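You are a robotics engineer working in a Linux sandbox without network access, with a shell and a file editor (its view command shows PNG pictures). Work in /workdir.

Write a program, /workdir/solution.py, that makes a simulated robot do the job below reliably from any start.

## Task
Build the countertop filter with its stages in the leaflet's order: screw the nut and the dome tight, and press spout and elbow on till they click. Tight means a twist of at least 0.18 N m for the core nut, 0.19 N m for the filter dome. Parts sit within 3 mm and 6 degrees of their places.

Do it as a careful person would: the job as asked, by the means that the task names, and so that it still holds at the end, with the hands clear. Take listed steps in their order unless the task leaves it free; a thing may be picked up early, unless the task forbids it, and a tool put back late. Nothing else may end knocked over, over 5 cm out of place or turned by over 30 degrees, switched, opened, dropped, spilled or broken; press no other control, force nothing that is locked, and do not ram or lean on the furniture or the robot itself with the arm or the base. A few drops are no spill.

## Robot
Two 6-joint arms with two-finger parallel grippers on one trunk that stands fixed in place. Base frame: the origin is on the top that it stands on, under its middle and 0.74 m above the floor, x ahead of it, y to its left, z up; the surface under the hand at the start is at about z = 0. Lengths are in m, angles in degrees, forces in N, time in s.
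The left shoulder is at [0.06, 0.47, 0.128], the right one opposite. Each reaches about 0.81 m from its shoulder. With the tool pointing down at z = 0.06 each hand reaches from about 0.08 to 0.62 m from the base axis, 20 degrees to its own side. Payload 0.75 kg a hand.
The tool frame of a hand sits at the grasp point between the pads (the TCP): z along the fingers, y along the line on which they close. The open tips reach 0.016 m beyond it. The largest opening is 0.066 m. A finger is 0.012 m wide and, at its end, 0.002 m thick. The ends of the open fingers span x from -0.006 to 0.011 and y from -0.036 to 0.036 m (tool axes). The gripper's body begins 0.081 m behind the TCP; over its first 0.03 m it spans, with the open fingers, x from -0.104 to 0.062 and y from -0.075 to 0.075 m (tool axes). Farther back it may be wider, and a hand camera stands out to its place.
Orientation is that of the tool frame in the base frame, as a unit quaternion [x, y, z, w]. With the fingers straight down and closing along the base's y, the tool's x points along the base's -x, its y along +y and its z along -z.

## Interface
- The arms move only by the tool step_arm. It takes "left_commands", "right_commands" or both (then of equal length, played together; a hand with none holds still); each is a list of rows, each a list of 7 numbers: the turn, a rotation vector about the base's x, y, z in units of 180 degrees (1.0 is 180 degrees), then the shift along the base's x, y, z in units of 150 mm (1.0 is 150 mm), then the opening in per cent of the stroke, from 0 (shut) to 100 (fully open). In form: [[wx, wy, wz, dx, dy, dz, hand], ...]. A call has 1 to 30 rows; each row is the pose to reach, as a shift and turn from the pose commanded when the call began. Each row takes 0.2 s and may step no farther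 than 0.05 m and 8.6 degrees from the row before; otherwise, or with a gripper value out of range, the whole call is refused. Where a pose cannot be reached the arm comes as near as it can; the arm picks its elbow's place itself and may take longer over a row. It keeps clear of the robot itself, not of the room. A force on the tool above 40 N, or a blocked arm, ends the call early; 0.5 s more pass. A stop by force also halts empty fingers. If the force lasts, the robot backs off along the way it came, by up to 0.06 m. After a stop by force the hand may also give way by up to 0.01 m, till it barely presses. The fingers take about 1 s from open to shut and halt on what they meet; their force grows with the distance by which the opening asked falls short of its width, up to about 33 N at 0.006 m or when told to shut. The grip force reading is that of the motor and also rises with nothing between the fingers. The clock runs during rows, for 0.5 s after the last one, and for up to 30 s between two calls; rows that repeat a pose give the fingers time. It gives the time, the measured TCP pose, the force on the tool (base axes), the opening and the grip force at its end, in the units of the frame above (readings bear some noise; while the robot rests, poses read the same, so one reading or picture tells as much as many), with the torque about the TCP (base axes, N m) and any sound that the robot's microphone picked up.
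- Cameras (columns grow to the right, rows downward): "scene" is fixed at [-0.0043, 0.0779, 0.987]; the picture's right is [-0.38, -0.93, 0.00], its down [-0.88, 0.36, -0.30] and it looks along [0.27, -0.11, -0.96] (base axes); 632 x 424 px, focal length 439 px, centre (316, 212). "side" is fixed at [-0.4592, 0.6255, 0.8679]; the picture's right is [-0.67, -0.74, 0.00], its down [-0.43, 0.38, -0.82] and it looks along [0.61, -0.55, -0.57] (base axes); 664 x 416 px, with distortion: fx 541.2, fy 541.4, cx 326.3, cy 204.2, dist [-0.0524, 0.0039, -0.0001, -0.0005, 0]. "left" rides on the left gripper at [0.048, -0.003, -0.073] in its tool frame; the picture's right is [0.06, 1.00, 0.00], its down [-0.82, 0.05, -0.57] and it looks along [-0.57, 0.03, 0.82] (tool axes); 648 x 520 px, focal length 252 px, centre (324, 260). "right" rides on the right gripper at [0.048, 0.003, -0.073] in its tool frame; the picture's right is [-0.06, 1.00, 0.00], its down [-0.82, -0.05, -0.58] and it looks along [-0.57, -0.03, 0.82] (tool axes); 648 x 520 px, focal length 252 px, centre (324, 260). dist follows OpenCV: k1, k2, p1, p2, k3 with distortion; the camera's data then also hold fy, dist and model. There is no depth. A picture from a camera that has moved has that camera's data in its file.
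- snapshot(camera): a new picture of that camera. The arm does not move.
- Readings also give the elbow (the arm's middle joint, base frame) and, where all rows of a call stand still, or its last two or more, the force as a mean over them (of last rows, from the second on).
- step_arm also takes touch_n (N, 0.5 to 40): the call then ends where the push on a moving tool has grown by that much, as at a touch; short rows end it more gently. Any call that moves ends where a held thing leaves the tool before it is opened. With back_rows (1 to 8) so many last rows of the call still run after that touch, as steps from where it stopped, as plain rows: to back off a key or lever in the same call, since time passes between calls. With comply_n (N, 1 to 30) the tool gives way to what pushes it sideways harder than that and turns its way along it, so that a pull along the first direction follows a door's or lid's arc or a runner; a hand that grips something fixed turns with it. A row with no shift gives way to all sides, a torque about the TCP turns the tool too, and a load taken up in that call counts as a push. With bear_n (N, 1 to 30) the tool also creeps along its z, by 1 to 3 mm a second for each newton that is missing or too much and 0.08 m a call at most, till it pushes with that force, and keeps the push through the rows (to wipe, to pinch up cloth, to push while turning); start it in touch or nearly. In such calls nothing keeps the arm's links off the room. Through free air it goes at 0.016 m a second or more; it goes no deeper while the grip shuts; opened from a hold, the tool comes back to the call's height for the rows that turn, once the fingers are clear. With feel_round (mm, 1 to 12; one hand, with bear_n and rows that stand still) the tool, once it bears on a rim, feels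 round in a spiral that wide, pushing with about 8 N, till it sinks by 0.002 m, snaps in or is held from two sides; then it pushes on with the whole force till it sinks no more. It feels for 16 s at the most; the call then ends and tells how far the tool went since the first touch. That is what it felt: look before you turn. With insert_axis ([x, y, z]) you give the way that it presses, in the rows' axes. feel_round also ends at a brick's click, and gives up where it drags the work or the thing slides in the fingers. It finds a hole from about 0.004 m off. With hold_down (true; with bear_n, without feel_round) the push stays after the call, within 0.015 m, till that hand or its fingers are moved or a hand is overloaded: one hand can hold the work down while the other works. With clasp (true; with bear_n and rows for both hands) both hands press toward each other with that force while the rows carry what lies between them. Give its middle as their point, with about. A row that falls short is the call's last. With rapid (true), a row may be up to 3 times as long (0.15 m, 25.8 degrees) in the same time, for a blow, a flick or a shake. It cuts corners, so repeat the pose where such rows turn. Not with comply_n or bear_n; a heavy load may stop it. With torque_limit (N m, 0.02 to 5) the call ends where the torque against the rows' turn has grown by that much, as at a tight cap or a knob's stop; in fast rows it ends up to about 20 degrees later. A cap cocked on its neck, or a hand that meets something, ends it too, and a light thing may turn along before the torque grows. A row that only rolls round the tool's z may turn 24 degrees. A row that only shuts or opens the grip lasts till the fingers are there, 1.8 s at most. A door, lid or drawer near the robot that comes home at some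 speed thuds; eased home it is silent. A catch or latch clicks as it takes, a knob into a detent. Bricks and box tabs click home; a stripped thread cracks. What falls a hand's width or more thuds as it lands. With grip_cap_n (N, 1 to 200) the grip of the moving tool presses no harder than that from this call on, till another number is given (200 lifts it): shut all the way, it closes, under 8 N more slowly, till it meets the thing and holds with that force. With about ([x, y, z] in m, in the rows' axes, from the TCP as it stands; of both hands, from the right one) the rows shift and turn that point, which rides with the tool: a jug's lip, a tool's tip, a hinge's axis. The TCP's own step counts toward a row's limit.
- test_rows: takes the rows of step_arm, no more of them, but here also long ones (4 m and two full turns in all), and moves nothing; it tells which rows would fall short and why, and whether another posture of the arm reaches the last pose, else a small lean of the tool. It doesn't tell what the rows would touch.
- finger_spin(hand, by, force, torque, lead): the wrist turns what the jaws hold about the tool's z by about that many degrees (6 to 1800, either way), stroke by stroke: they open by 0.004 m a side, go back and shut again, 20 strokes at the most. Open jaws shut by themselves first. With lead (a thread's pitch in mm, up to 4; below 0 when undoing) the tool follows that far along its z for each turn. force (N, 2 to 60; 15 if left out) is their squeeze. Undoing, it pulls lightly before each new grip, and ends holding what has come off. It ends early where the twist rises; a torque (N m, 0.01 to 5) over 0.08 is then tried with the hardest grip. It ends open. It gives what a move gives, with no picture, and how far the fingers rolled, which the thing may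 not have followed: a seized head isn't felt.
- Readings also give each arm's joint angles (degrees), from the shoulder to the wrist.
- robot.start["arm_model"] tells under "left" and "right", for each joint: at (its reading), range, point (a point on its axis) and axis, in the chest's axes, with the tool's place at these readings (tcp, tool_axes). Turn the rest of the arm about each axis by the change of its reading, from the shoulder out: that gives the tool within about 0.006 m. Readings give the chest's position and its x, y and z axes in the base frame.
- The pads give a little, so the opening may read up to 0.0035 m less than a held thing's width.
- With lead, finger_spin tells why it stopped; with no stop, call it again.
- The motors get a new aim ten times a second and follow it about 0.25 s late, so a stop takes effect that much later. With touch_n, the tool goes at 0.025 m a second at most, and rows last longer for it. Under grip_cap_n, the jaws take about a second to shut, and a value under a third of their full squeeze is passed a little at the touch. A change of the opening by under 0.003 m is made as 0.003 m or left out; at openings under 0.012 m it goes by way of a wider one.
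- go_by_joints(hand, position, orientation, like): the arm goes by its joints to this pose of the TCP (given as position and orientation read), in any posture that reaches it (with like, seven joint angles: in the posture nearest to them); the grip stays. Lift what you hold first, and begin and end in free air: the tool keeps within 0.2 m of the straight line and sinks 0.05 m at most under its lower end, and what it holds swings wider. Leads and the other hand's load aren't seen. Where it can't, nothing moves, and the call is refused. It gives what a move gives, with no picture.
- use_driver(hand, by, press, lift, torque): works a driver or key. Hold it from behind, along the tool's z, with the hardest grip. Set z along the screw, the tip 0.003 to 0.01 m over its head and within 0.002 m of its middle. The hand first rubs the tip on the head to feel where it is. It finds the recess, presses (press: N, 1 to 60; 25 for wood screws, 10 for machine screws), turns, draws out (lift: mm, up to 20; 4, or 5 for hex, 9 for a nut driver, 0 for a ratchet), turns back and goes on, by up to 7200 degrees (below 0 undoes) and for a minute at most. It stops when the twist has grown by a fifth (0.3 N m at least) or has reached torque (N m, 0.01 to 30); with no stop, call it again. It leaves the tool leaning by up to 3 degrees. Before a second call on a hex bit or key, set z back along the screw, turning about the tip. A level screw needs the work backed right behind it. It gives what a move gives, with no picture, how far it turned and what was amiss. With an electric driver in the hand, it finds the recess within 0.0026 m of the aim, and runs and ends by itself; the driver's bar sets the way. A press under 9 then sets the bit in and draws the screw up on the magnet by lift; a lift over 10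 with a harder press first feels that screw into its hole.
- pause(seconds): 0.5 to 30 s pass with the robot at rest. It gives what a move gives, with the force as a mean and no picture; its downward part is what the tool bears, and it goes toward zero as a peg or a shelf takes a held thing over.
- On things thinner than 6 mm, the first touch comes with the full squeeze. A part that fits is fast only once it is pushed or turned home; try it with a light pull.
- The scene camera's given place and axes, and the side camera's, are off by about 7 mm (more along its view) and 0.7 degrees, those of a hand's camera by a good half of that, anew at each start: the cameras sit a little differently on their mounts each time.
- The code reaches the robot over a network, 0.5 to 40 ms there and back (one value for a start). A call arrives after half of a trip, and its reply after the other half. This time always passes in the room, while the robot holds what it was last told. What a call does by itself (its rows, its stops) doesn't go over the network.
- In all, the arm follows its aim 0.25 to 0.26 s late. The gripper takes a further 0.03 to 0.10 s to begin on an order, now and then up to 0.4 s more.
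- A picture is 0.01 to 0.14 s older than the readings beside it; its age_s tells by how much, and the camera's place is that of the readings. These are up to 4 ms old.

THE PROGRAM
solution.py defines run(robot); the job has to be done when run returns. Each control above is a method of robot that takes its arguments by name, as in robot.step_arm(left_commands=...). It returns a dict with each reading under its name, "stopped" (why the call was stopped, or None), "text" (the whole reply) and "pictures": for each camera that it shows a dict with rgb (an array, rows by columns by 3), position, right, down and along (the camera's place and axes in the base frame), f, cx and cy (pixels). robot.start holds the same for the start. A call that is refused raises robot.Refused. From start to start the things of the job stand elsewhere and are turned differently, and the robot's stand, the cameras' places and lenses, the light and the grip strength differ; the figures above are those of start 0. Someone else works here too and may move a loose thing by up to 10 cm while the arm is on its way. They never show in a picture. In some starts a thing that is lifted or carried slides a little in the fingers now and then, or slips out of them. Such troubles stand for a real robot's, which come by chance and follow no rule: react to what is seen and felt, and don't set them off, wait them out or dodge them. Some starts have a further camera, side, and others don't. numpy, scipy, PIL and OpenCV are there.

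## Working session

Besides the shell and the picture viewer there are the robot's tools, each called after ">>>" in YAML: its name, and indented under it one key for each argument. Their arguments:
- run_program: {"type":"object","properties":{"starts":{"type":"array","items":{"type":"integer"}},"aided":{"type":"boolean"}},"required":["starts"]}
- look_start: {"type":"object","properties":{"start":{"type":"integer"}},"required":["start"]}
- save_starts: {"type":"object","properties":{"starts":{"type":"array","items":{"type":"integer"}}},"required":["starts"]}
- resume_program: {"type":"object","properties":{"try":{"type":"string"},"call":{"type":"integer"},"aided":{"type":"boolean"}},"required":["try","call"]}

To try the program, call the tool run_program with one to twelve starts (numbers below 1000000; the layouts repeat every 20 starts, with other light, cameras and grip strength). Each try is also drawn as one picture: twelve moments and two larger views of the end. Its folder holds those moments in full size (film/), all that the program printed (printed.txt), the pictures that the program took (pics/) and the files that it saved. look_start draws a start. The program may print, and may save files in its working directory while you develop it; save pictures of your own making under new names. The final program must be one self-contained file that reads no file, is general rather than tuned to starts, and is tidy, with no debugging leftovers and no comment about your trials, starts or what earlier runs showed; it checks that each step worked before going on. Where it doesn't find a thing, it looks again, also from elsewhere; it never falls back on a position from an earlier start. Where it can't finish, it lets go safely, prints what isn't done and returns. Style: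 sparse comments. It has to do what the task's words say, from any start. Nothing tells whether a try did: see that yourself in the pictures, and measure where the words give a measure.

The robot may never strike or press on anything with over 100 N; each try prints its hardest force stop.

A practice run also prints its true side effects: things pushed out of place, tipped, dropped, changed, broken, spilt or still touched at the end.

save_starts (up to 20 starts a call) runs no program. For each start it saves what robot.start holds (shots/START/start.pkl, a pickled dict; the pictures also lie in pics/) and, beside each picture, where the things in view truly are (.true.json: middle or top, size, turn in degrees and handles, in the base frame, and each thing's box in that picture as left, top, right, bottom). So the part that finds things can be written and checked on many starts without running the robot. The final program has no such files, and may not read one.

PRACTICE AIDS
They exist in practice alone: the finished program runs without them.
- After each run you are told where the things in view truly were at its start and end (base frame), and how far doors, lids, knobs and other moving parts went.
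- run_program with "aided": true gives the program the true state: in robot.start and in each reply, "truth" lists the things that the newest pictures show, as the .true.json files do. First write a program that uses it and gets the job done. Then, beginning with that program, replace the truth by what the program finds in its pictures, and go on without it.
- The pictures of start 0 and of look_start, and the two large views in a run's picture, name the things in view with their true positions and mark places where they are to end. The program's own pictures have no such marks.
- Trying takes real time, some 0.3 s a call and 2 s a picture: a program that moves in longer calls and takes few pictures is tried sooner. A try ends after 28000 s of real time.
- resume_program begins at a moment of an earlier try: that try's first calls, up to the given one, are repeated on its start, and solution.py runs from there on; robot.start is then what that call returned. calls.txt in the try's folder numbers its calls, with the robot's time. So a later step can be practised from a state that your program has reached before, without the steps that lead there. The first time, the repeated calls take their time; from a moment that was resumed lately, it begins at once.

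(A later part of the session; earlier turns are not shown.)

```bash
cd /workdir; cat src/3_*.py src/4_*.py
```

```text
class View:
    """One picture, with the pose of its camera (x right, y down, z along)."""

    def __init__(self, picture):
        axes = np.c_[picture['right'], picture['down'], picture['along']]
        self.place = frame(picture['position'], Rotation.from_matrix(axes).as_matrix())
        self.focal, self.centre = picture['f'], np.array([picture['cx'], picture['cy']]) - 0.5
        self.image = cv2.GaussianBlur(picture['rgb'].astype(np.float32), (0, 0), 0.7)
        self.free = np.zeros(self.image.shape[:2], bool)
        self.free[4:-4, 4:-4] = True
        self.cache = {}

    def pixels(self, points):
        """Projects points that are given in the camera's own frame."""
        return points[..., :2] / np.maximum(points[..., 2:], 1e-3) * self.focal + self.centre

    def project(self, points):
        return self.pixels(transform(inverse(self.place), points))

    def index(self, pixels):
        rows, columns = self.free.shape
        return (np.clip(pixels[..., 1] + 0.5, 0, rows - 1).astype(int),
                np.clip(pixels[..., 0] + 0.5, 0, columns - 1).astype(int))

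    def cover(self, points, margin=3):
        """Leaves out the part of the picture that lies behind the hull of these points."""
        mask = np.zeros(self.free.shape, np.uint8)
        hull = cv2.convexHull(np.clip(self.project(points), -5000, 5000).astype(np.int32))
        cv2.fillConvexPoly(mask, hull, 1)
        self.free &= cv2.dilate(mask, np.ones((2 * margin + 1,) * 2, np.uint8)) == 0

    def edge_field(self, blur):
        """Edge strength (0 to 1) times the unit number at twice the angle of the edge's normal."""
        if blur not in self.cache:
            smooth = cv2.GaussianBlur(self.image, (0, 0), blur)
            slope = cv2.Sobel(smooth, cv2.CV_32F, 1, 0) + 1j * cv2.Sobel(smooth, cv2.CV_32F, 0, 1)
            field = (slope ** 2).sum(2) * (blur * 0.31 / (smooth.mean(2) + 25)) ** 2
            self.cache[blur] = (field / (np.abs(field) + 0.02)).astype(np.complex64)
        return self.cache[blur]

    def likeness(self, colour):
        if colour not in self.cache:
            red, green, blue = np.moveaxis(np.log(cv2.GaussianBlur(self.image, (0, 0), 1.0) + 10), 2, 0)
            mean, tolerance = np.float32(COLOURS[colour])
            off = (np.dstack([red - green, blue - green, green]) - mean) / tolerance
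            self.cache[colour] = 1 / (1 + (off ** 2).sum(2) / 6) ** 3
        return self.cache[colour]


def outline(edges, local):
    """Edge points, normals of their planes of sight and visibility, in the camera's frame."""
    points = transform(local, edges[:, :3])
    across = unit(np.cross(points, rotate(local, edges[:, 3:6])))
    sight = unit(points)
    shows = points[..., 2] > 0.015
    for normal in (edges[:, 6:9], edges[:, 9:12]):
        shows &= (rotate(local, normal) * sight).sum(-1) < 0.96 - np.linalg.norm(normal, axis=1)
    sine = np.minimum(edges[:, 12:] / np.linalg.norm(points, axis=-1, keepdims=True), 0.9)
    return points + edges[:, 12:] * (across * np.sqrt(1 - sine ** 2) - sight * sine), across, shows


def hidden(points, eye, solids):
    steps = np.r_[0.002:0.02:0.002, 0.02:0.16:0.004][:, None, None]
    samples = points + steps * unit(eye - points)
    behind = np.zeros(len(points), bool)
    for a, b, radius in solids:
        axis = unit(b - a)
        along = (samples - a) @ axis
        aside = np.linalg.norm(samples - a - along[..., None] * axis, axis=-1)
        behind |= ((along > 3e-4) & (along < np.linalg.norm(b - a) - 3e-4) & (aside < radius - 6e-4)).any(0)
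    return behind


def colour_match(view, shape, poses):
    local = (inverse(view.place) @ poses).astype(np.float32)
    total = np.ones(len(poses))
    for colour, spots in shape.spots.items():
        points = transform(local, spots[:, :3])
        at = view.index(view.pixels(points))
        seen = ((rotate(local, spots[:, 3:]) * unit(points)).sum(-1) < -0.15) & view.free[at]
        total *= ((view.likeness(colour)[at] * seen).sum(1) + 0.25) / (seen.sum(1) + 1)
    return total ** (1 / max(len(shape.spots), 1))


def edge_match(view, edges, poses, blur):
    scores = []
    for chunk in np.array_split(poses, 1 + len(poses) * len(edges) // 200000):
        points, across, shows = outline(edges.astype(np.float32), (inverse(view.place) @ chunk).astype(np.float32))
        at = view.index(view.pixels(points))
        normal = unit(across[..., :2])
        agree = (view.edge_field(blur)[at] * (normal[..., 0] - 1j * normal[..., 1]) ** 2).real
        seen = shows & view.free[at]
        scores.append((agree * seen).sum(1) / np.maximum(seen.sum(1), 0.5 * shows.sum(1) + 1))
    return np.maximum(np.concatenate(scores), 0)


def match(view, shape, poses, size, samples=100):
    """How well each of the poses fits the picture, overlooking errors of about this size."""
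    shown = outline(shape.edges, inverse(view.place) @ poses[::1 + len(poses) // 12])[2].any(0)
    edges = np.random.default_rng(0).permutation(shape.edges[shown])[:samples]
    away = np.linalg.norm(poses[:, :3, 3].mean(0) - view.place[:3, 3])
    blur = float(np.clip(np.round(size * view.focal / away), 1, 5))
    colour, scores = colour_match(view, shape, poses), np.zeros(len(poses))
    likely = colour >= 0.35 * colour.max()
    scores[likely] = edge_match(view, edges, poses[likely], blur) * colour[likely]
    return scores


def search(view, shape, guess, sigma, count):
    """Likely poses about a guess, by random sampling in rounds that narrow down."""
    random = np.random.default_rng(0)
    changes, likely = np.zeros((1, 6)), []
    for scale, size in ((1, 0.002), (0.4, 0.0013), (0.15, 0.0007)):
        trials = changes[random.integers(len(changes), size=count)] + scale * random.normal(size=(count, 6))
        trials = np.r_[changes, trials]
        scores = match(view, shape, nudge(guess, trials * sigma), size) * np.exp(-0.01 * (trials ** 2).sum(1))
        changes = trials[np.argsort(-scores)[:8]]
        likely = [*changes[:1 if likely else 3], *likely]
    return nudge(guess, np.array(likely) * sigma)


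def nearest_edges(view, pixels, normals, width):
    """Offsets along the normals to the most likely edges, and those edges' contrast."""
    steps = np.arange(-width - 1.5, width + 1.6, 0.5)
    profile = 0
    for aside in (-1, 0, 1):
        grid = pixels[:, None] + steps[:, None] * normals[:, None] + aside * normals[:, None, ::-1] * [1, -1]
        profile += cv2.remap(view.image, grid.astype(np.float32), None, cv2.INTER_CUBIC,
                             borderMode=cv2.BORDER_REPLICATE) / 3
    slope = np.linalg.norm(profile[:, 2:] - profile[:, :-2], axis=2) / (profile.mean((1, 2))[:, None] + 25)
    before, here, after, steps = slope[:, :-2], slope[:, 1:-1], slope[:, 2:], steps[2:-2]
    merit = ((here >= before) & (here > after)) * np.sqrt(here) * np.exp(-0.5 * (steps / width) ** 2)
    best = np.arange(len(pixels)), merit.argmax(1)
    bend = np.minimum(before[best] - 2 * here[best] + after[best], -1e-9)
    offsets = steps[best[1]] + np.clip(0.25 * (before[best] - after[best]) / bend, -0.5, 0.5)
    return offsets, here[best] * (merit[best] > 0)


class Fit:
    """A pose drawn onto the edges in a picture; quality is the share of edges that were found."""

    def __init__(self, view, shape, start, sigma, prior):
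        self.pose, self.quality, self.colour, self.count = start, 0.0, 0.0, 0
        for width in (5, 3, 2, 2):
            if not (measured := self.measure(view, shape, width)):
                return
            slopes, offsets, weights = measured
            slopes, change = slopes * sigma, np.zeros(6)
            for k in range(6):
                scale = max(0.4, 0.5 * width * 0.7 ** k)
                robust = weights / (1 + ((offsets - slopes @ change) / scale) ** 2) ** 2 / 0.36
                normal = slopes.T @ (slopes * robust[:, None]) + np.eye(6)
                change = np.linalg.solve(normal, slopes.T @ (robust * offsets) + gap(self.pose, prior) / sigma)
            self.pose = nudge(self.pose, change * sigma)
        self.count = max(len(offsets), 40)
        self.quality = np.sum((np.abs(offsets - slopes @ change) < 1.0) & (weights > 0.08)) / self.count
        self.information = normal / np.outer(sigma, sigma)
        self.colour = colour_match(view, shape, self.pose[None])[0]

    def measure(self, view, shape, width):
        local = inverse(view.place) @ self.pose
        points, across, seen = outline(shape.edges, local)
        pixels = view.pixels(points)
        seen &= view.free[view.index(pixels)]
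        seen[seen] = ~hidden(transform(inverse(local), points[seen]), inverse(local)[:3, 3], shape.solids)
        if not seen.any():
            return None
        points, across = points[seen], across[seen]
        offsets, contrast = nearest_edges(view, pixels[seen], unit(across[:, :2]), width)
        gain = view.focal / points[:, 2] / np.linalg.norm(across[:, :2], axis=1)
        pull = rotate(view.place, across * gain[:, None])
        arms = transform(view.place, points) - self.pose[:3, 3]
        self.marks = getattr(self, 'marks', {}); self.marks[id(view)] = pixels[seen], offsets, contrast  #D
        fine = 1 / np.hypot(1, 1.5 * shape.roughness * gain)
        return np.c_[np.cross(arms, pull), pull] * fine[:, None], offsets * fine, np.clip(contrast / 0.12, 0, 1) ** 2


def refine(view, shape, guess, sigma, count=1500, slack=1):
    starts = [*search(view, shape, guess, sigma, count), guess]
    return max((Fit(view, shape, start, slack * sigma, guess) for start in starts), key=lambda fit: fit.quality)


def locate(view, shape, guess, near, far, slack=1):
    """The fit near a guess or, if that is poor and there is a clearly better one, farther from it."""
    fit = refine(view, shape, guess, near, 1500, slack)
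    if fit.quality < 0.7:
        other = refine(view, shape, guess, far, 8000, slack)
        if other.quality > max(fit.quality + 0.1, 0.7 * (fit.quality > 0.45)):
            log('   (wide search, near had %.2f)' % fit.quality)  #D
            return other
    return fit


def scan(view, shape, low, high, height, yaws, step, keep=4):
    """The best upright poses, well apart, of a thing that stands in this rectangle."""
    xs, ys = np.meshgrid(np.arange(low[0], high[0], step), np.arange(low[1], high[1], step))
    places = np.c_[xs.ravel(), ys.ravel(), np.full(xs.size, height)]
    middle = shape.edges[:, :3].mean(0)[2] * Z
    places = places[view.free[view.index(view.project(places + middle))]]
    if not len(places):
        return []
    poses = np.concatenate([upright(places, yaw) for yaw in yaws])
    if shape.spots:
        colour = np.concatenate([colour_match(view, shape, c) for c in np.array_split(poses, 1 + len(poses) // 20000)])
        poses = poses[np.argsort(-colour)[:20000]]
    scores = match(view, shape, poses, step / 2, 110)
    found = []
    while len(found) < keep and scores.max() > 0:
        best = poses[scores.argmax()]
        found.append((scores.max(), best))
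        scores[np.linalg.norm(poses[:, :3, 3] - best[:3, 3], axis=1) < 0.02] = 0
    return found


FULL_OPENING = 0.066
CAMERA = np.array([0.0478, 0, -0.0727])

# A wall may stand this close beside the right arm, whose elbow swings back towards it.
WALL = -0.56

# Corners of a finger as its camera sees them: both sides of the tip, the inner and the outer root.
FINGER = np.array([[0.0087, 0.0004, 0.017], [-0.0011, 0.0, 0.0157], [-0.0229, 0.006, -0.0438], [0.0162, 0.0186, -0.0219]])


def finger_corners(opening):
    return [(FINGER + opening / 2 * Y) * [1, side, 1] for side in (1, -1)]


def fingers_shape(opening):
    shape = Shape()
    for a, b, c, d in finger_corners(opening):
        for start, end, count, low, high in ((a, b, 6, 0.2, 0.8), (b, c, 20, 0.05, 0.95), (d, a, 16, 0.25, 0.95)):
            shape.edge(start + np.linspace(low, high, count)[:, None] * (end - start), unit(end - start))
    return shape


def block(low, high, step=0.012):
    axes = [np.linspace(a, b, int((b - a) / step) + 2) for a, b in zip(low, high)]
    points = np.stack(np.meshgrid(*axes), -1).reshape(-1, 3)
    return points[((points == low) | (points == high)).any(1)]


HAND_BODY = np.concatenate([
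    block((-0.025, -0.075, -0.095), (0.025, 0.075, -0.07)),
    block((-0.035, -0.04, -0.24), (0.035, 0.04, -0.095), 0.02),
    block((-0.11, -0.027, -0.145), (-0.035, 0.027, -0.096)),
    block((0.04, -0.02, -0.105), (0.068, 0.02, -0.066))])


def hand_points(opening):
    """Points on the hand's surface in the tool frame, for keeping clear of things."""
    tip = np.array([[-0.003, 0, 0.016], [0.008, 0, 0.016], [-0.003, 0.002, 0.016], [0.008, 0.002, 0.016]])
    root = np.array([[-0.025, 0.004, -0.045], [0.025, 0.004, -0.045], [-0.022, 0.022, -0.045], [0.022, 0.022, -0.045]])
    finger = np.concatenate([*np.linspace(tip, root, 7), root - 0.015 * Z]) + opening / 2 * Y
    finger = np.r_[finger, (finger[::2] + finger[1::2])[6:] / 2]
    return np.r_[HAND_BODY, finger, finger * [1, -1, 1]]


class Arm:
    """One arm. Its poses are true ones: the readings, corrected by what its camera has shown."""

    JOINTS = [0, 1, 3, 4, 5, 6]
    SLACK = np.array([0.3, 0.65, 0.3, 0.1, 0.05, 0.15])
    STIFFNESS = np.array([4, 4, 4.5, 1.7, 1.7, 1.0])
    SAG = np.array([0, 7.5, 5, 0, 0, 0])

    def __init__(self, robot, side):
        self.robot, self.side = robot, side
        start = robot.start
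        model, chest = start['arm_model'][side], np.array(start['chest position'])
        self.at, self.limits, self.points, axes = (
            np.array(model[key])[self.JOINTS] for key in ('at', 'range', 'point', 'axis'))
        self.points, self.axes = self.points + chest, unit(axes)
        self.shoulder = self.points[1]
        self.home = frame(model['tcp'] + chest, Rotation.from_matrix(np.transpose(model['tool_axes'])).as_matrix())
        self.zero, self.offset, self.origin = np.zeros(6), np.zeros(3), np.zeros(3)
        self.calibrated = False
        self.lead, self.strain, self.push, self.clicked = np.zeros(6), np.zeros(6), 0.0, False
        self.opening, self.axis, self.touch = FULL_OPENING, -Z, None
        self.read(start)
        hand = np.sign(self.shoulder[1])
        self.given_mount = upright(CAMERA - 0.0029 * hand * Y, 176.6 * hand) @ turned(Y, 35.1) @ turned(Z, -90)
        self.mount = self.given_mount

    def chain(self, joints):
        """The tool's pose as it would be read, and a point and the direction of each joint's axis."""
        turns = rotation(self.axes * np.radians(joints - self.at)[..., None])
        links = frame(self.points - (turns @ self.points[..., None])[..., 0], turns)
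        frames = np.stack(list(itertools.accumulate(np.moveaxis(links, -3, 0), np.matmul)), -3)
        points = transform(frames, self.points[:, None])[..., 0, :]
        return frames[..., -1, :, :] @ self.home, points, rotate(frames, self.axes[:, None])[..., 0, :]

    def unchain(self, pose, joints):
        joints = joints + np.zeros(pose.shape[:-2] + (6,))
        for _ in range(20):
            reached, points, axes = self.chain(joints)
            error = gap(reached, pose)
            if np.abs(error).max() < 1e-5:
                break
            slopes = np.concatenate([axes, np.cross(axes, reached[..., None, :3, 3] - points)], -1)
            step = np.linalg.solve(slopes @ np.swapaxes(slopes, -1, -2) + 1e-6 * np.eye(6), slopes @ error[..., None])
            step = np.degrees(step[..., 0])
            joints = joints + step / np.maximum(1, np.abs(step).max(-1, keepdims=True) / 25)
        return joints, np.abs(error).max(-1) < 1e-4

    def tool_at(self, joints):
        return frame(self.origin) @ self.chain(joints + self.zero)[0] @ frame(self.offset)

    @property
    def tool(self):
        return self.tool_at(self.joints)

    def solve(self, tool, seed=None):
        """Joint angles for tool poses, and the degrees left to the nearest limit (below 0: out of reach)."""
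        if seed is None:
            swing = heading(tool[..., :3, 3] - 0.2 * tool[..., :3, 2] - self.shoulder)
            swing = swing - heading(self.points[4] - self.shoulder)
            roll = heading(tool[..., :3, 1]) - heading(self.home[:3, 1]) - swing
            seed = np.zeros(swing.shape + (6,)) + [0, 10, 80, 0, 70, 0]
            for joint, turn in ((0, swing), (5, roll)):
                seed[..., joint] = wrap(self.at[joint] + turn * np.sign(self.axes[joint, 2]))
        joints, found = self.unchain(frame(-self.origin) @ tool @ frame(-self.offset), seed + self.zero)
        joints = wrap(joints - self.zero)
        room = np.minimum(joints - self.limits[:, 0], self.limits[:, 1] - joints).min(-1)
        return joints, np.where(found, np.min([room, 400 * self.elbow_room(joints), joints[..., 4] - 8], axis=0), -90)

    def forearm(self, joints):
        """Points from the elbow to the wrist."""
        points = self.chain(joints)[1]
        return np.linspace(points[..., 2, :], points[..., 4, :], 12, axis=-2)

    def elbow_room(self, joints):
        """How far the arm keeps from the wall and the trunk."""
        forearm = self.forearm(joints)
        return np.minimum(forearm[..., 0, 1] - WALL, np.linalg.norm(forearm[..., :2], axis=-1).min(-1)) - 0.055

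    def read(self, reply):
        side = self.side
        self.reply = reply
        self.reading = frame(reply[side + '_position'], Rotation.from_quat(reply[side + '_orientation']).as_matrix())
        self.joints = self.unchain(self.reading, np.array(reply[side + '_joint angles'])[self.JOINTS])[0]
        self.force, self.width = np.array(reply[side + '_force']), reply[side + '_opening']
        return self.listen(reply)

    def listen(self, reply):
        heard = [line for line in reply['text'].splitlines() if line.startswith('heard')]
        self.clicked |= any('snap' in line or 'click' in line for line in heard)
        return reply

    def ask(self, control, **arguments):
        try:
            return self.read(control(**arguments))
        except self.robot.Refused as refusal:
            raise Trouble(f'a move was refused: {refusal}')

    def call(self, rows, **options):
        commands = np.c_[rows[:, :3] / np.pi, rows[:, 3:] / 0.15, np.full(len(rows), 100 * self.opening / FULL_OPENING)]
        reply = self.ask(self.robot.step_arm, **{self.side + '_commands': commands.tolist()}, **options)
        self.axis = rotation(rows[-1, :3]) @ self.axis
        if 'now the measured one' in reply['text']:
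            self.axis, self.lead, self.strain, self.push = self.reading[:3, 2], self.SAG * self.give(self.joints), np.zeros(6), 0.0
        return reply

    def give(self, joints):
        """Degrees that the joints give for each newton with which the tool pushes down."""
        pose, points, axes = self.chain(joints)
        return -np.cross(axes, pose[..., None, :3, 3] - points)[..., 2] / self.STIFFNESS

    def aim(self, joints):
        """The pose that has to be commanded for these joint angles, as the arm sags under its weight."""
        return self.chain(joints - self.SAG * self.give(joints))[0]

    def follow(self, path, push=None, rest=1, **options):
        """Moves through these joint angles, leading each joint by its friction. Returns why it stopped, if so.

        With push, the joints are also led by what they give under that force, and how far they
        are held back tells the force with which the tool then pushes down.
        """
        for part in np.array_split(path, 1 + (len(path) - 1) // 29):
            before, held, lead, commands = self.joints, self.joints, self.lead, []
            for joints, share in zip(part, np.linspace(0, 1, len(part) + 1)[1:]):
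                way = np.sign(joints - held) * (np.abs(joints - held) > np.where((joints - held) * lead > 0, 0.02, 0.1))
                lead = np.where(way != 0, way * np.maximum(way * lead, self.SLACK), lead)
                held = np.where(way != 0, joints, held)
                commands.append(held + lead + (1 - share) * self.strain + share * (push or 0) * self.give(held))
            origin = self.aim(before + self.lead + self.strain)
            reply = self.call(gap(origin, self.aim(np.array(commands + commands[-1:] * rest))), **options)
            if stopped := reply['stopped'] or next((key for key in reply if 'out of reach' in key), None):
                self.strain, self.push = np.zeros(6), 0.0
                return stopped
            self.lead, give = np.clip(lead, -self.SLACK, self.SLACK), self.give(self.joints)
            self.strain = commands[-1] - self.lead - self.joints
            self.push = (self.strain * self.STIFFNESS) @ give / ((give * self.STIFFNESS) @ give)
            self.felt = self.push  #D
            if push is None or self.push < 2.5:
                stuck = np.abs(self.joints - before) < 0.08
                self.lead = self.lead + stuck * np.clip(self.strain, -self.SLACK, self.SLACK)
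                self.strain, self.push = np.zeros(6), 0.0
        return None

    def straight(self, tool, step=0.02, **options):
        change = gap(self.tool, tool)
        count = 2 + int(max(np.linalg.norm(change[3:]) / step, np.linalg.norm(change[:3]) / 0.08,
                            abs(self.push - (options.get('push') or 0)) / 4))
        path, room = self.solve(nudge(self.tool, np.linspace(0, change, count + 1)[1:]), self.joints)
        if room.min() < -3:
            raise Trouble(f'the {self.side} arm cannot reach that far')
        return self.follow(path, **options)

    def swing_path(self, start, goal):
        probes = self.tool_at(np.linspace(start, goal, 9))
        change = np.linalg.norm(gap(probes[:-1], probes[1:]).reshape(-1, 2, 3), axis=2).max(0) * 8
        return np.linspace(start, goal, 2 + int(max(change[0] / 0.115, change[1] / 0.032)))[1:]

    def settle(self, tool, aside=0.0008, height=0.003, turn=0.6):
        """Corrects what is out of tolerance and leaves the rest, as each reversal of a joint stirs up new errors."""
        for tries in range(6):
            error = gap(self.tool, tool)
            wrong = [np.degrees(np.linalg.norm(error[:3])) > turn, np.linalg.norm(error[3:5]) > aside, abs(error[5]) > height]
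            if not any(wrong):
                break
            self.move(nudge(self.tool, error * np.repeat(wrong, (3, 2, 1))), 0.012, rest=0)
        log('   settle', tries, 1000 * gap(self.tool, tool)[3:], np.degrees(gap(self.tool, tool)[:3]))  #D

    def move(self, tool, step=0.02, **options):
        if stopped := self.straight(tool, step, **options):
            raise Trouble(f'the {self.side} arm was stopped: {stopped}')

    def lower(self, tool, most, step=0.008, near=0.003):
        """Lowers the tool straight down to a pose, or till it is held up near it, and returns the height left.

        Where it is held up sooner, it pushes harder step by step, with up to so many newtons.
        It also stops at a click, and where the fingers slip.
        """
        before, stride, stalls, clicked, width = np.inf, 0, 0, self.clicked, self.width
        for _ in range(60):
            left = self.tool[2, 3] - tool[2, 3]
            stalls = stalls + 1 if before - left < 0.4 * stride else 0
            log('   lower', 1000 * left, 'push %.1f' % getattr(self, 'felt', 0), 1000 * gap(self.tool, tool)[3:5], np.degrees(gap(self.tool, tool)[:3]), self.force, 1000 * self.width)  #D
            if not stalls:
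                self.touch = self.tool
            stuck = stalls and (left < near or self.push > most - 1.5)
            if left < 0.0008 or stuck or self.clicked > clicked or self.width < width - 0.001:
                break
            give, push = self.give(self.joints), self.push
            spare = max(min(most + 4, 34) - push, 2) if push else 34
            stride = min(step, left, spare * np.radians((give * self.STIFFNESS) @ give) / 2)
            if stalls > (push == 0):
                stride, push = min(left, 0.0015), push + 4
            before = left
            if self.straight(raised(tool, left - stride), max(stride / 2.5, 0.002), push=min(push, most), rest=0):
                return self.tool[2, 3] - tool[2, 3]
        return left

    def ease(self):
        """Takes the push off what the tool bears on."""
        self.move(self.tool, push=0, rest=0)

    def relax(self):
        """Takes the lead off the joints, so that they don't creep on while the hand rolls."""
        change = gap(self.aim(self.joints + self.lead + self.strain), self.aim(self.joints))
        self.lead, self.strain, self.push = np.zeros(6), np.zeros(6), 0.0
        self.call(np.outer([0.5, 1], change))

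    def grip(self, opening, force=200):
        self.opening = opening
        self.call(np.zeros((1, 6)), grip_cap_n=force)

    def roll(self, to, step=23, **options):
        """Turns the last joint alone to this angle. Returns why it stopped, if so."""
        by = to - self.joints[5]
        turns = np.radians(np.linspace(0, by, 2 + int(abs(by) / step))[1:])
        return self.call(np.outer(turns, np.r_[self.axis, ORIGIN]), **options)['stopped']

    def look(self):
        view = View(self.listen(self.robot.snapshot(camera=self.side))['pictures'][self.side])
        self.joints = self.unchain(view.place @ inverse(self.given_mount), self.joints)[0]
        view.joints, view.place = self.joints, self.mount
        view.bare = view.free.copy()
        for corners in finger_corners(self.width):
            side = np.sign(corners[3, 1]) * Y
            view.cover(np.r_[corners, corners[2:] + 0.03 * side - 0.02 * Z, corners[2:] - 0.03 * Z])
        view.place = self.tool @ self.mount
        return view

    def find_mount(self):
        """Measures where the camera sits on the hand, from the open fingers."""
        view = self.look()
        view.place, view.free = np.eye(4), view.bare
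        guess, shape = inverse(self.given_mount), fingers_shape(self.width)
        fit = refine(view, shape, guess, spread(0.3, (3, 4, 7)), 6000)
        note('mount', view, fit, 1000 * gap(self.given_mount, inverse(fit.pose))[3:])  #D
        if fit.quality > 0.8:
            self.mount = inverse(fit.pose)
        return fit.quality > 0.8

    def calibrate(self, sightings, place):
        """Finds the joints' zero errors from sightings of the filter base at this place; returns the base's pose."""
        joints = np.array([view.joints for view, _ in sightings])
        seen = np.array([inverse(view.place) @ fit.pose for view, fit in sightings])
        weights = np.array([np.linalg.inv(np.linalg.cholesky(
            4 * np.linalg.inv(fit.information) + np.diag(spread(0.12, 0.4) ** 2))) for _, fit in sightings])
        prior = np.array([0.5, 0.8, 0.8, 2, 2, 2.5, 0.0015, 0.0015, 0.0015, 0.02, 0.02])

        def misfit(x):
            self.zero, self.offset, self.origin = np.split(np.r_[x[:-1] * prior, 0], (6, 9))
            errors = gap(self.tool_at(joints) @ self.mount @ seen, upright(place, x[-1]))
            return np.r_[(weights @ errors[..., None]).ravel(), x[:-1]]

        x = least_squares(misfit, np.r_[0 * prior, heading(sightings[0][1].pose[:, 0])], loss='soft_l1').x
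        misfits = np.linalg.norm(misfit(x)[:-len(prior)].reshape(-1, 6), axis=1)
        log('calibrated', self.side, self.zero, 1000 * self.offset, 1000 * self.origin, x[-1], 'misfit', misfits)  #D
        return upright(place, x[-1]), misfits
```

```bash
cd /workdir; cat src/5_*.py src/6_*.py
```

```text
class Part:
    """A part of the filter, in a frame at the middle of its underside.

    seat: its place on the base. bulk: cylinders that enclose it. width: between the fingers.
    grasps: tool poses in its frame, by lean and yaw. entry: the top of what it goes over.
    rests: the height at which it lies on the tray. top: what shows of it once it is on.
    pitch: that of its thread. turning: the hand's height on it for screwing.
    tube: a frame with z along the tube by which it is held.
    """

    def __init__(self, name, shape, seat, bulk, width, grasps, entry=STUD_TOP, rests=0.004, squeeze=20,
                 top=None, pitch=0.0, turning=0.0, tube=np.eye(4)):
        self.name, self.shape, self.seat, self.bulk, self.width = name, shape, frame(seat), bulk, width
        self.grasps, self.penalty = grasps, np.zeros(grasps.shape[:-2])
        self.entry, self.rests, self.squeeze = entry, rests, squeeze
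        self.top, self.pitch, self.turning, self.tube = top or shape, pitch, turning, tube
        self.round, self.level = not seat[:2].any(), seat[2]
        self.points = np.concatenate([centre + radius * spokes(unit(b - a), 8) for a, b, radius in bulk
                                      for centre in np.linspace(a, b, 2 + int(np.linalg.norm(b - a) / 0.02))])
        self.height = self.points[:, 2].max()

    def allow(self, grasps, penalty):
        """Adds grasps for when the best ones are out of reach."""
        self.grasps, self.penalty = np.r_[self.grasps, grasps], np.r_[self.penalty, np.full(grasps.shape[:-2], penalty)]
        return self


# In the tool frame: the middle of the pads, and the fingers' lowest corner when the hand leans.
PAD, TIP = np.array([0.0025, 0, 0.009]), np.array([0.008, 0, 0.016])
ALL_ROUND = np.arange(0, 360, 10.0)


def grasps(hold, leans, yaws=ALL_ROUND, pad=PAD):
    return pointing(hold, np.array(yaws, float), np.array(leans, float)[:, None]) @ frame(-pad)


def disc(name, shape, radius, height, level, hold, leans, other_leans, pad=PAD, **more):
    part = Part(name, shape, level * Z, [(ORIGIN, height * Z, radius)], 2 * radius,
                grasps(hold * Z, leans, pad=pad), **more)
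    return part.allow(grasps(hold * Z, other_leans, pad=pad), 2.0)


SEAL = disc('core seal', washer_shape('red', 0.01885, 0.004), 0.01885, 0.004, BOSS_TOP, 0.0035, [38], [48],
            rests=0.012, squeeze=200)
STAGES = [disc(f'{name} stage', stage_shape(colour), 0.022, 0.02, BOSS_TOP + 0.004 + 0.02 * k, 0.013, [35], [20, 50])
          for k, (name, colour) in enumerate([('sediment', 'white'), ('alloy', 'gold'), ('carbon', 'black'),
                                              ('mineral', 'pink'), ('stone', 'green')])]
PLATE = disc('pressure plate', washer_shape('grey', 0.0208, 0.008), 0.0208, 0.008, BOSS_TOP + 0.104,
             0.0085, [0, 10], [25, 40], rests=0.012)
NUT = disc('core nut', nut_shape(), 0.0142, 0.014, BOSS_TOP + 0.112, 0.0105, [0], [20, 35], pad=PAD * Z,
           pitch=0.00125, turning=0.021)
DOME = disc('filter dome', dome_shape(), 0.029, 0.163, SLAB_TOP, 0.152, [15, 20, 25, 30, 35], [5, 45],
            top=cap_shape(), pitch=0.003, turning=0.16)


HOOK = hook_shape()


def spout_grasps(tools, gap_wanted):
    """Those that keep the hand clear of the hook, and the hook out of the camera's view of the sleeve."""
    tools = tools.reshape(-1, 4, 4)
    hand = transform(tools, np.r_[hand_points(0.012), hand_points(0.03)])
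    sight = np.linspace(transform(tools, CAMERA), 0.02 * Z, 40, axis=1)
    return tools[(distance(hand, HOOK.solids) > gap_wanted) & (distance(sight, HOOK.solids) > 0.004)]


# The spout's tube slips in the fingers when pushed hard, unless their tips bear on the sleeve.
BY_FOOT = spout_grasps(grasps(0.0365 * Z, [35, 40, 45, 50, 60], pad=TIP), 0.01)
SPOUT = Part('spout', foot_shape().add(HOOK), OUTLET + COLLAR_TOP * Z,
             [(ORIGIN, 0.034 * Z, 0.01), *foot_shape().add(HOOK).solids], 0.0094, BY_FOOT, NIPPLE_TOP,
             squeeze=200, top=foot_shape())
SPOUT.allow(spout_grasps(grasps(0.06 * Z, [30, 40, 50]), 0.006), 1.5)
SPOUT.allow(spout_grasps(grasps(0.08 * Z, [40, 50]), 0.004), 2.0)
SPOUT.allow(grasps(0.108 * Z, range(-10, 41, 10), [-90])[:, 0], 5.0)

# Held by its branch, the elbow can be reached in more ways, but it tips when pushed hard.
BRANCH = 0.024 * Z
BY_SLEEVE = grasps(BRANCH - 0.002 * X, [-50, -40, -35, -30, 40, 45, 50, 60], [0, 180]).reshape(-1, 4, 4)
BY_BRANCH = np.array([frame(BRANCH - 0.02 * X) @ turned(X, roll) @ grasps(ORIGIN, range(-40, 41, 10), [0, 180])
                      for roll in range(-45, 46, 15)]).reshape(-1, 4, 4)
ELBOW = Part('inlet elbow', elbow_shape(), INLET + COLLAR_TOP * Z,
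             [(ORIGIN, 0.034 * Z, 0.01), (BRANCH, BRANCH - 0.028 * X, 0.01)], 0.0196, BY_SLEEVE, NIPPLE_TOP,
             squeeze=200, tube=frame(BRANCH) @ turned(Y, 90))
ELBOW.allow(BY_BRANCH, 1.5)
ON_TOP = grasps(0.034 * Z, [15, 20, 25, 35], pad=TIP)
PARTS = [SEAL, *STAGES, PLATE, NUT, DOME, SPOUT, ELBOW]

BASE, SOCKET, SOCKETED = base_shape(), socket_shape(0.06), socket_shape(0.11).add(HOOK)
UPPER_SPOUT = Shape().add(HOOK).bar(np.arange(0.04, 0.11, 0.004)[:, None] * Z, 0.0046)
BASE_BULK = [(x * X, x * X + SLAB_TOP * Z, 0.06) for x in (-0.035, 0, 0.035)] + [
    (ORIGIN, BOSS_TOP * Z, 0.025), (ORIGIN, STUD_TOP * Z, 0.006),
    (OUTLET, OUTLET + NIPPLE_TOP * Z, 0.008), (INLET, INLET + NIPPLE_TOP * Z, 0.008)]
TRUNK = [(ORIGIN, 0.05 * Z, 0.05), (ORIGIN, Z, 0.03)]
PEDESTAL = [(ORIGIN, 0.2 * Z, 0.115)]


BACK_OFF = 0.045


def levelled(pose):
    return upright(pose[:3, 3], heading(pose[:, 0]))


def mask(view, solids):
    for a, b, radius in solids:
        view.cover(np.concatenate([end + radius * spokes(unit(b - a), 16) for end in (a, b)]))


class Bench:
    """What is where on the table, and how the arms get about among it.

    places: the loose parts' poses. mounted: those of the parts on the base, in its frame.
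    built: the parts that are finished. grasp: the held part's pose in the tool frame; taken: as it was before the
    fine corrections, which would add up where the picture tells little.
    """

    def __init__(self, robot):
        self.robot = robot
        self.arms = {side: Arm(robot, side) for side in ('left', 'right')}
        self.base, self.places, self.mounted, self.built = None, {}, {}, []
        self.held, self.grasp, self.taken, self.taken_from, self.firm = None, None, None, None, False
        self.fixtures = TRUNK + [solid for arm in self.arms.values()
                                 for solid in placed(PEDESTAL, frame(arm.shoulder * FLAT))]
        self.far, self.shunned = None, []

    def where(self, part):
        return self.base @ self.mounted[part] if part in self.mounted else self.places[part]

    def obstacles(self, without=None):
        solids = list(self.fixtures)
        if self.base is not None:
            solids += placed(BASE_BULK, self.base)
        for part in (*self.places, *self.mounted):
            if part is not without:
                solids += placed(part.bulk, self.where(part))
        return solids

    def clearance(self, tools, points, without=None):
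        """How far points on the hand keep from things, the table, the wall and the leaflet that leans behind."""
        points = transform(tools, points)
        height = points[..., 2]
        behind = np.maximum((self.far or 0.45) + 0.4 * height - points[..., 0], height - 0.28)
        room = np.min([behind, height, points[..., 1] - WALL], axis=0)
        return np.minimum(distance(points, self.obstacles(without)), room.min(-1))

    def forearm_room(self, arm, joints):
        things = distance(arm.forearm(joints), self.obstacles()[len(self.fixtures):]) - 0.055
        return np.minimum(things, arm.elbow_room(joints) + 0.005)

    def cost(self, arm, tools, opening=FULL_OPENING, without=None, lift=0.0):
        """How awkward tool poses are; with lift, also coming down to them from so high and backing off again."""
        joints, room = arm.solve(tools)
        poses = [tools]
        if lift:
            poses += [raised(tools, lift), tools @ frame(-min(BACK_OFF, lift) * Z)]
            room = np.min([room] + [arm.solve(pose, joints)[1] for pose in poses[1:]], axis=0)
        cost = np.abs(joints[..., 3]) / 60 + np.abs(joints[..., 5]) / 200 + np.maximum(25 - room, 0) / 10
        for pose in self.shunned:
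            apart = np.linalg.norm(gap(tools, pose).reshape(*cost.shape, 2, 3), axis=-1)
            cost += 3 * (apart < (0.35, 0.08)).all(-1)
        cost[(room < 2) | (self.forearm_room(arm, joints) < 0.005)] = np.inf
        for pose, wanted in zip(poses, (0.012, 0.025, 0.02)) if (room >= 2).any() else ():
            clear = self.clearance(pose[room >= 2], hand_points(opening), without)
            cost[room >= 2] += 100 * np.maximum(wanted - clear, 0) + 1000 * np.maximum(-clear, 0)
        return cost

    def ways(self, arm, tool):
        """Paths that rise, swing over and go down to a pose."""
        start = arm.tool
        low, high = sorted((start[2, 3], tool[2, 3]))
        levels = low + np.arange(0, 0.28, 0.03)
        if self.held:
            levels = levels[np.argsort(abs(levels - high))]
        for level, slant in itertools.product(levels, (0, 1)):
            legs = []
            for end, seed in ((start, arm.joints), (tool, None)):
                rise = max(level - end[2, 3], 0) * (Z - slant * end[:3, 2] * FLAT / max(-end[2, 2], 0.5))
                legs.append(arm.solve(frame(np.linspace(ORIGIN, rise, 2 + int(np.linalg.norm(rise) / 0.03))) @ end, seed))
            (up, room_up), (down, room_down) = legs
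            if min(room_up.min(), room_down.min()) > min(room_up[0], 0) - 0.5:
                path = np.r_[up[1:], arm.swing_path(up[-1], down[-1]), down[-2::-1]]
                yield path[np.r_[np.abs(np.diff(path, axis=0)).max(1) > 1e-3, True]]

    def detour(self, arm, tool, margin, most):
        """A path round things, found by growing a tree of random moves from either end."""
        def free(a, b):
            return margin(np.linspace(a, b, 2 * len(arm.swing_path(a, b)) + 2)[1:], most) > 0

        random, trees = np.random.default_rng(len(self.shunned)), ([[arm.joints]], [[arm.solve(tool)[0]]])
        for k in range(500 if most > 0.02 else 2000):
            own, other = trees[k % 2], trees[1 - k % 2]
            branch = own[int(len(own) * random.random() ** 0.5)]
            change = random.normal(size=6) * spread(14, 60) * random.uniform(0.2, 1)
            joints, room = arm.solve(nudge(arm.tool_at(branch[-1]), change), branch[-1])
            if room > 1 and joints[2] > min(branch[-1][2], 20) and free(branch[-1], joints):
                own.append(branch + [joints])
                nearest = other[random.integers(len(other))]
                if free(joints, nearest[-1]):
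                    corners = (own[-1] + nearest[::-1])[::-1 if k % 2 else 1]
                    break
        else:
            return None
        path, here = [], 0
        while here < len(corners) - 1:
            there = next(k for k in range(len(corners) - 1, here, -1) if k == here + 1 or free(corners[here], corners[k]))
            path += [*arm.swing_path(corners[here], corners[there]), corners[there]]
            here = there

    def travel(self, arm, tool):
        """Goes to a pose by a way that keeps the arm and what it holds clear of things."""
        points = hand_points(max(arm.width, arm.opening))
        if self.held:
            points = np.r_[points, transform(self.grasp, self.held.points)]
        ends = np.array([arm.tool, tool])
        at_ends, cramped = self.clearance(ends, points), min(self.forearm_room(arm, arm.joints) - 0.002, 0)

        def margin(path, most=0.025):
            tools = arm.tool_at(path)
            away = np.linalg.norm(tools[:, None, :3, 3] - ends[:, :3, 3], axis=2)
            wanted = np.minimum(most, (at_ends - 0.004 + 0.15 * away).min(1))
            return min((self.clearance(tools, points) - wanted).min(), self.forearm_room(arm, path).min() - cramped)

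        path = next((path for path in self.ways(arm, tool) if margin(path) > 0), None)
        for most in (0.025, 0.012):
            if path is None:
                log('   detour', most)  #D
                path = self.detour(arm, tool, margin, most)
        log('travel', arm.side, 1000 * tool[:3, 3], 'margin %.1f' % (1000 * margin(path) if path is not None else -99), 1000 * at_ends, None if path is None else len(path))  #D
        if stopped := 'no clear way' if path is None else arm.follow(path):
            self.shunned.append(tool)
            raise Trouble(f'the {arm.side} arm did not get there: {stopped}')

    def park(self, arm):
        tool = pointing(arm.shoulder + [0.14, -0.01 * np.sign(arm.shoulder[1]), 0.16], 0, 0)
        if np.linalg.norm(gap(arm.tool, tool)[3:]) > 0.03:
            self.travel(arm, tool)

    def look_at(self, arm, target, side, lean, reach, roll=0, past=()):
        """Takes a picture of a target from about so many degrees to the side, and past these cylinders."""
        aside, steeper = np.mgrid[-60:61:15, 0:31:10].reshape(2, -1)
        tools = pointing(ORIGIN, heading(target - arm.shoulder) + side + aside, lean - steeper) @ turned(Z, roll)
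        sight = arm.mount[:3, 3] + reach * rotate(arm.mount, unit(np.array([0, -0.42, 1])))
        tools = frame(target - rotate(tools, sight)) @ tools
        cost = self.cost(arm, tools) + np.abs(aside) / 30 + steeper / 15
        if past:
            lines = np.linspace(transform(tools, CAMERA), target - 0.06 * Z, 30, axis=1)
            cost += 100 * np.maximum(0.025 - distance(lines, past), 0)
        if cost.min() > 10:
            raise Trouble(f'the {arm.side} arm finds no place to look from')
        self.travel(arm, tools[cost.argmin()])
        return arm.look()
```

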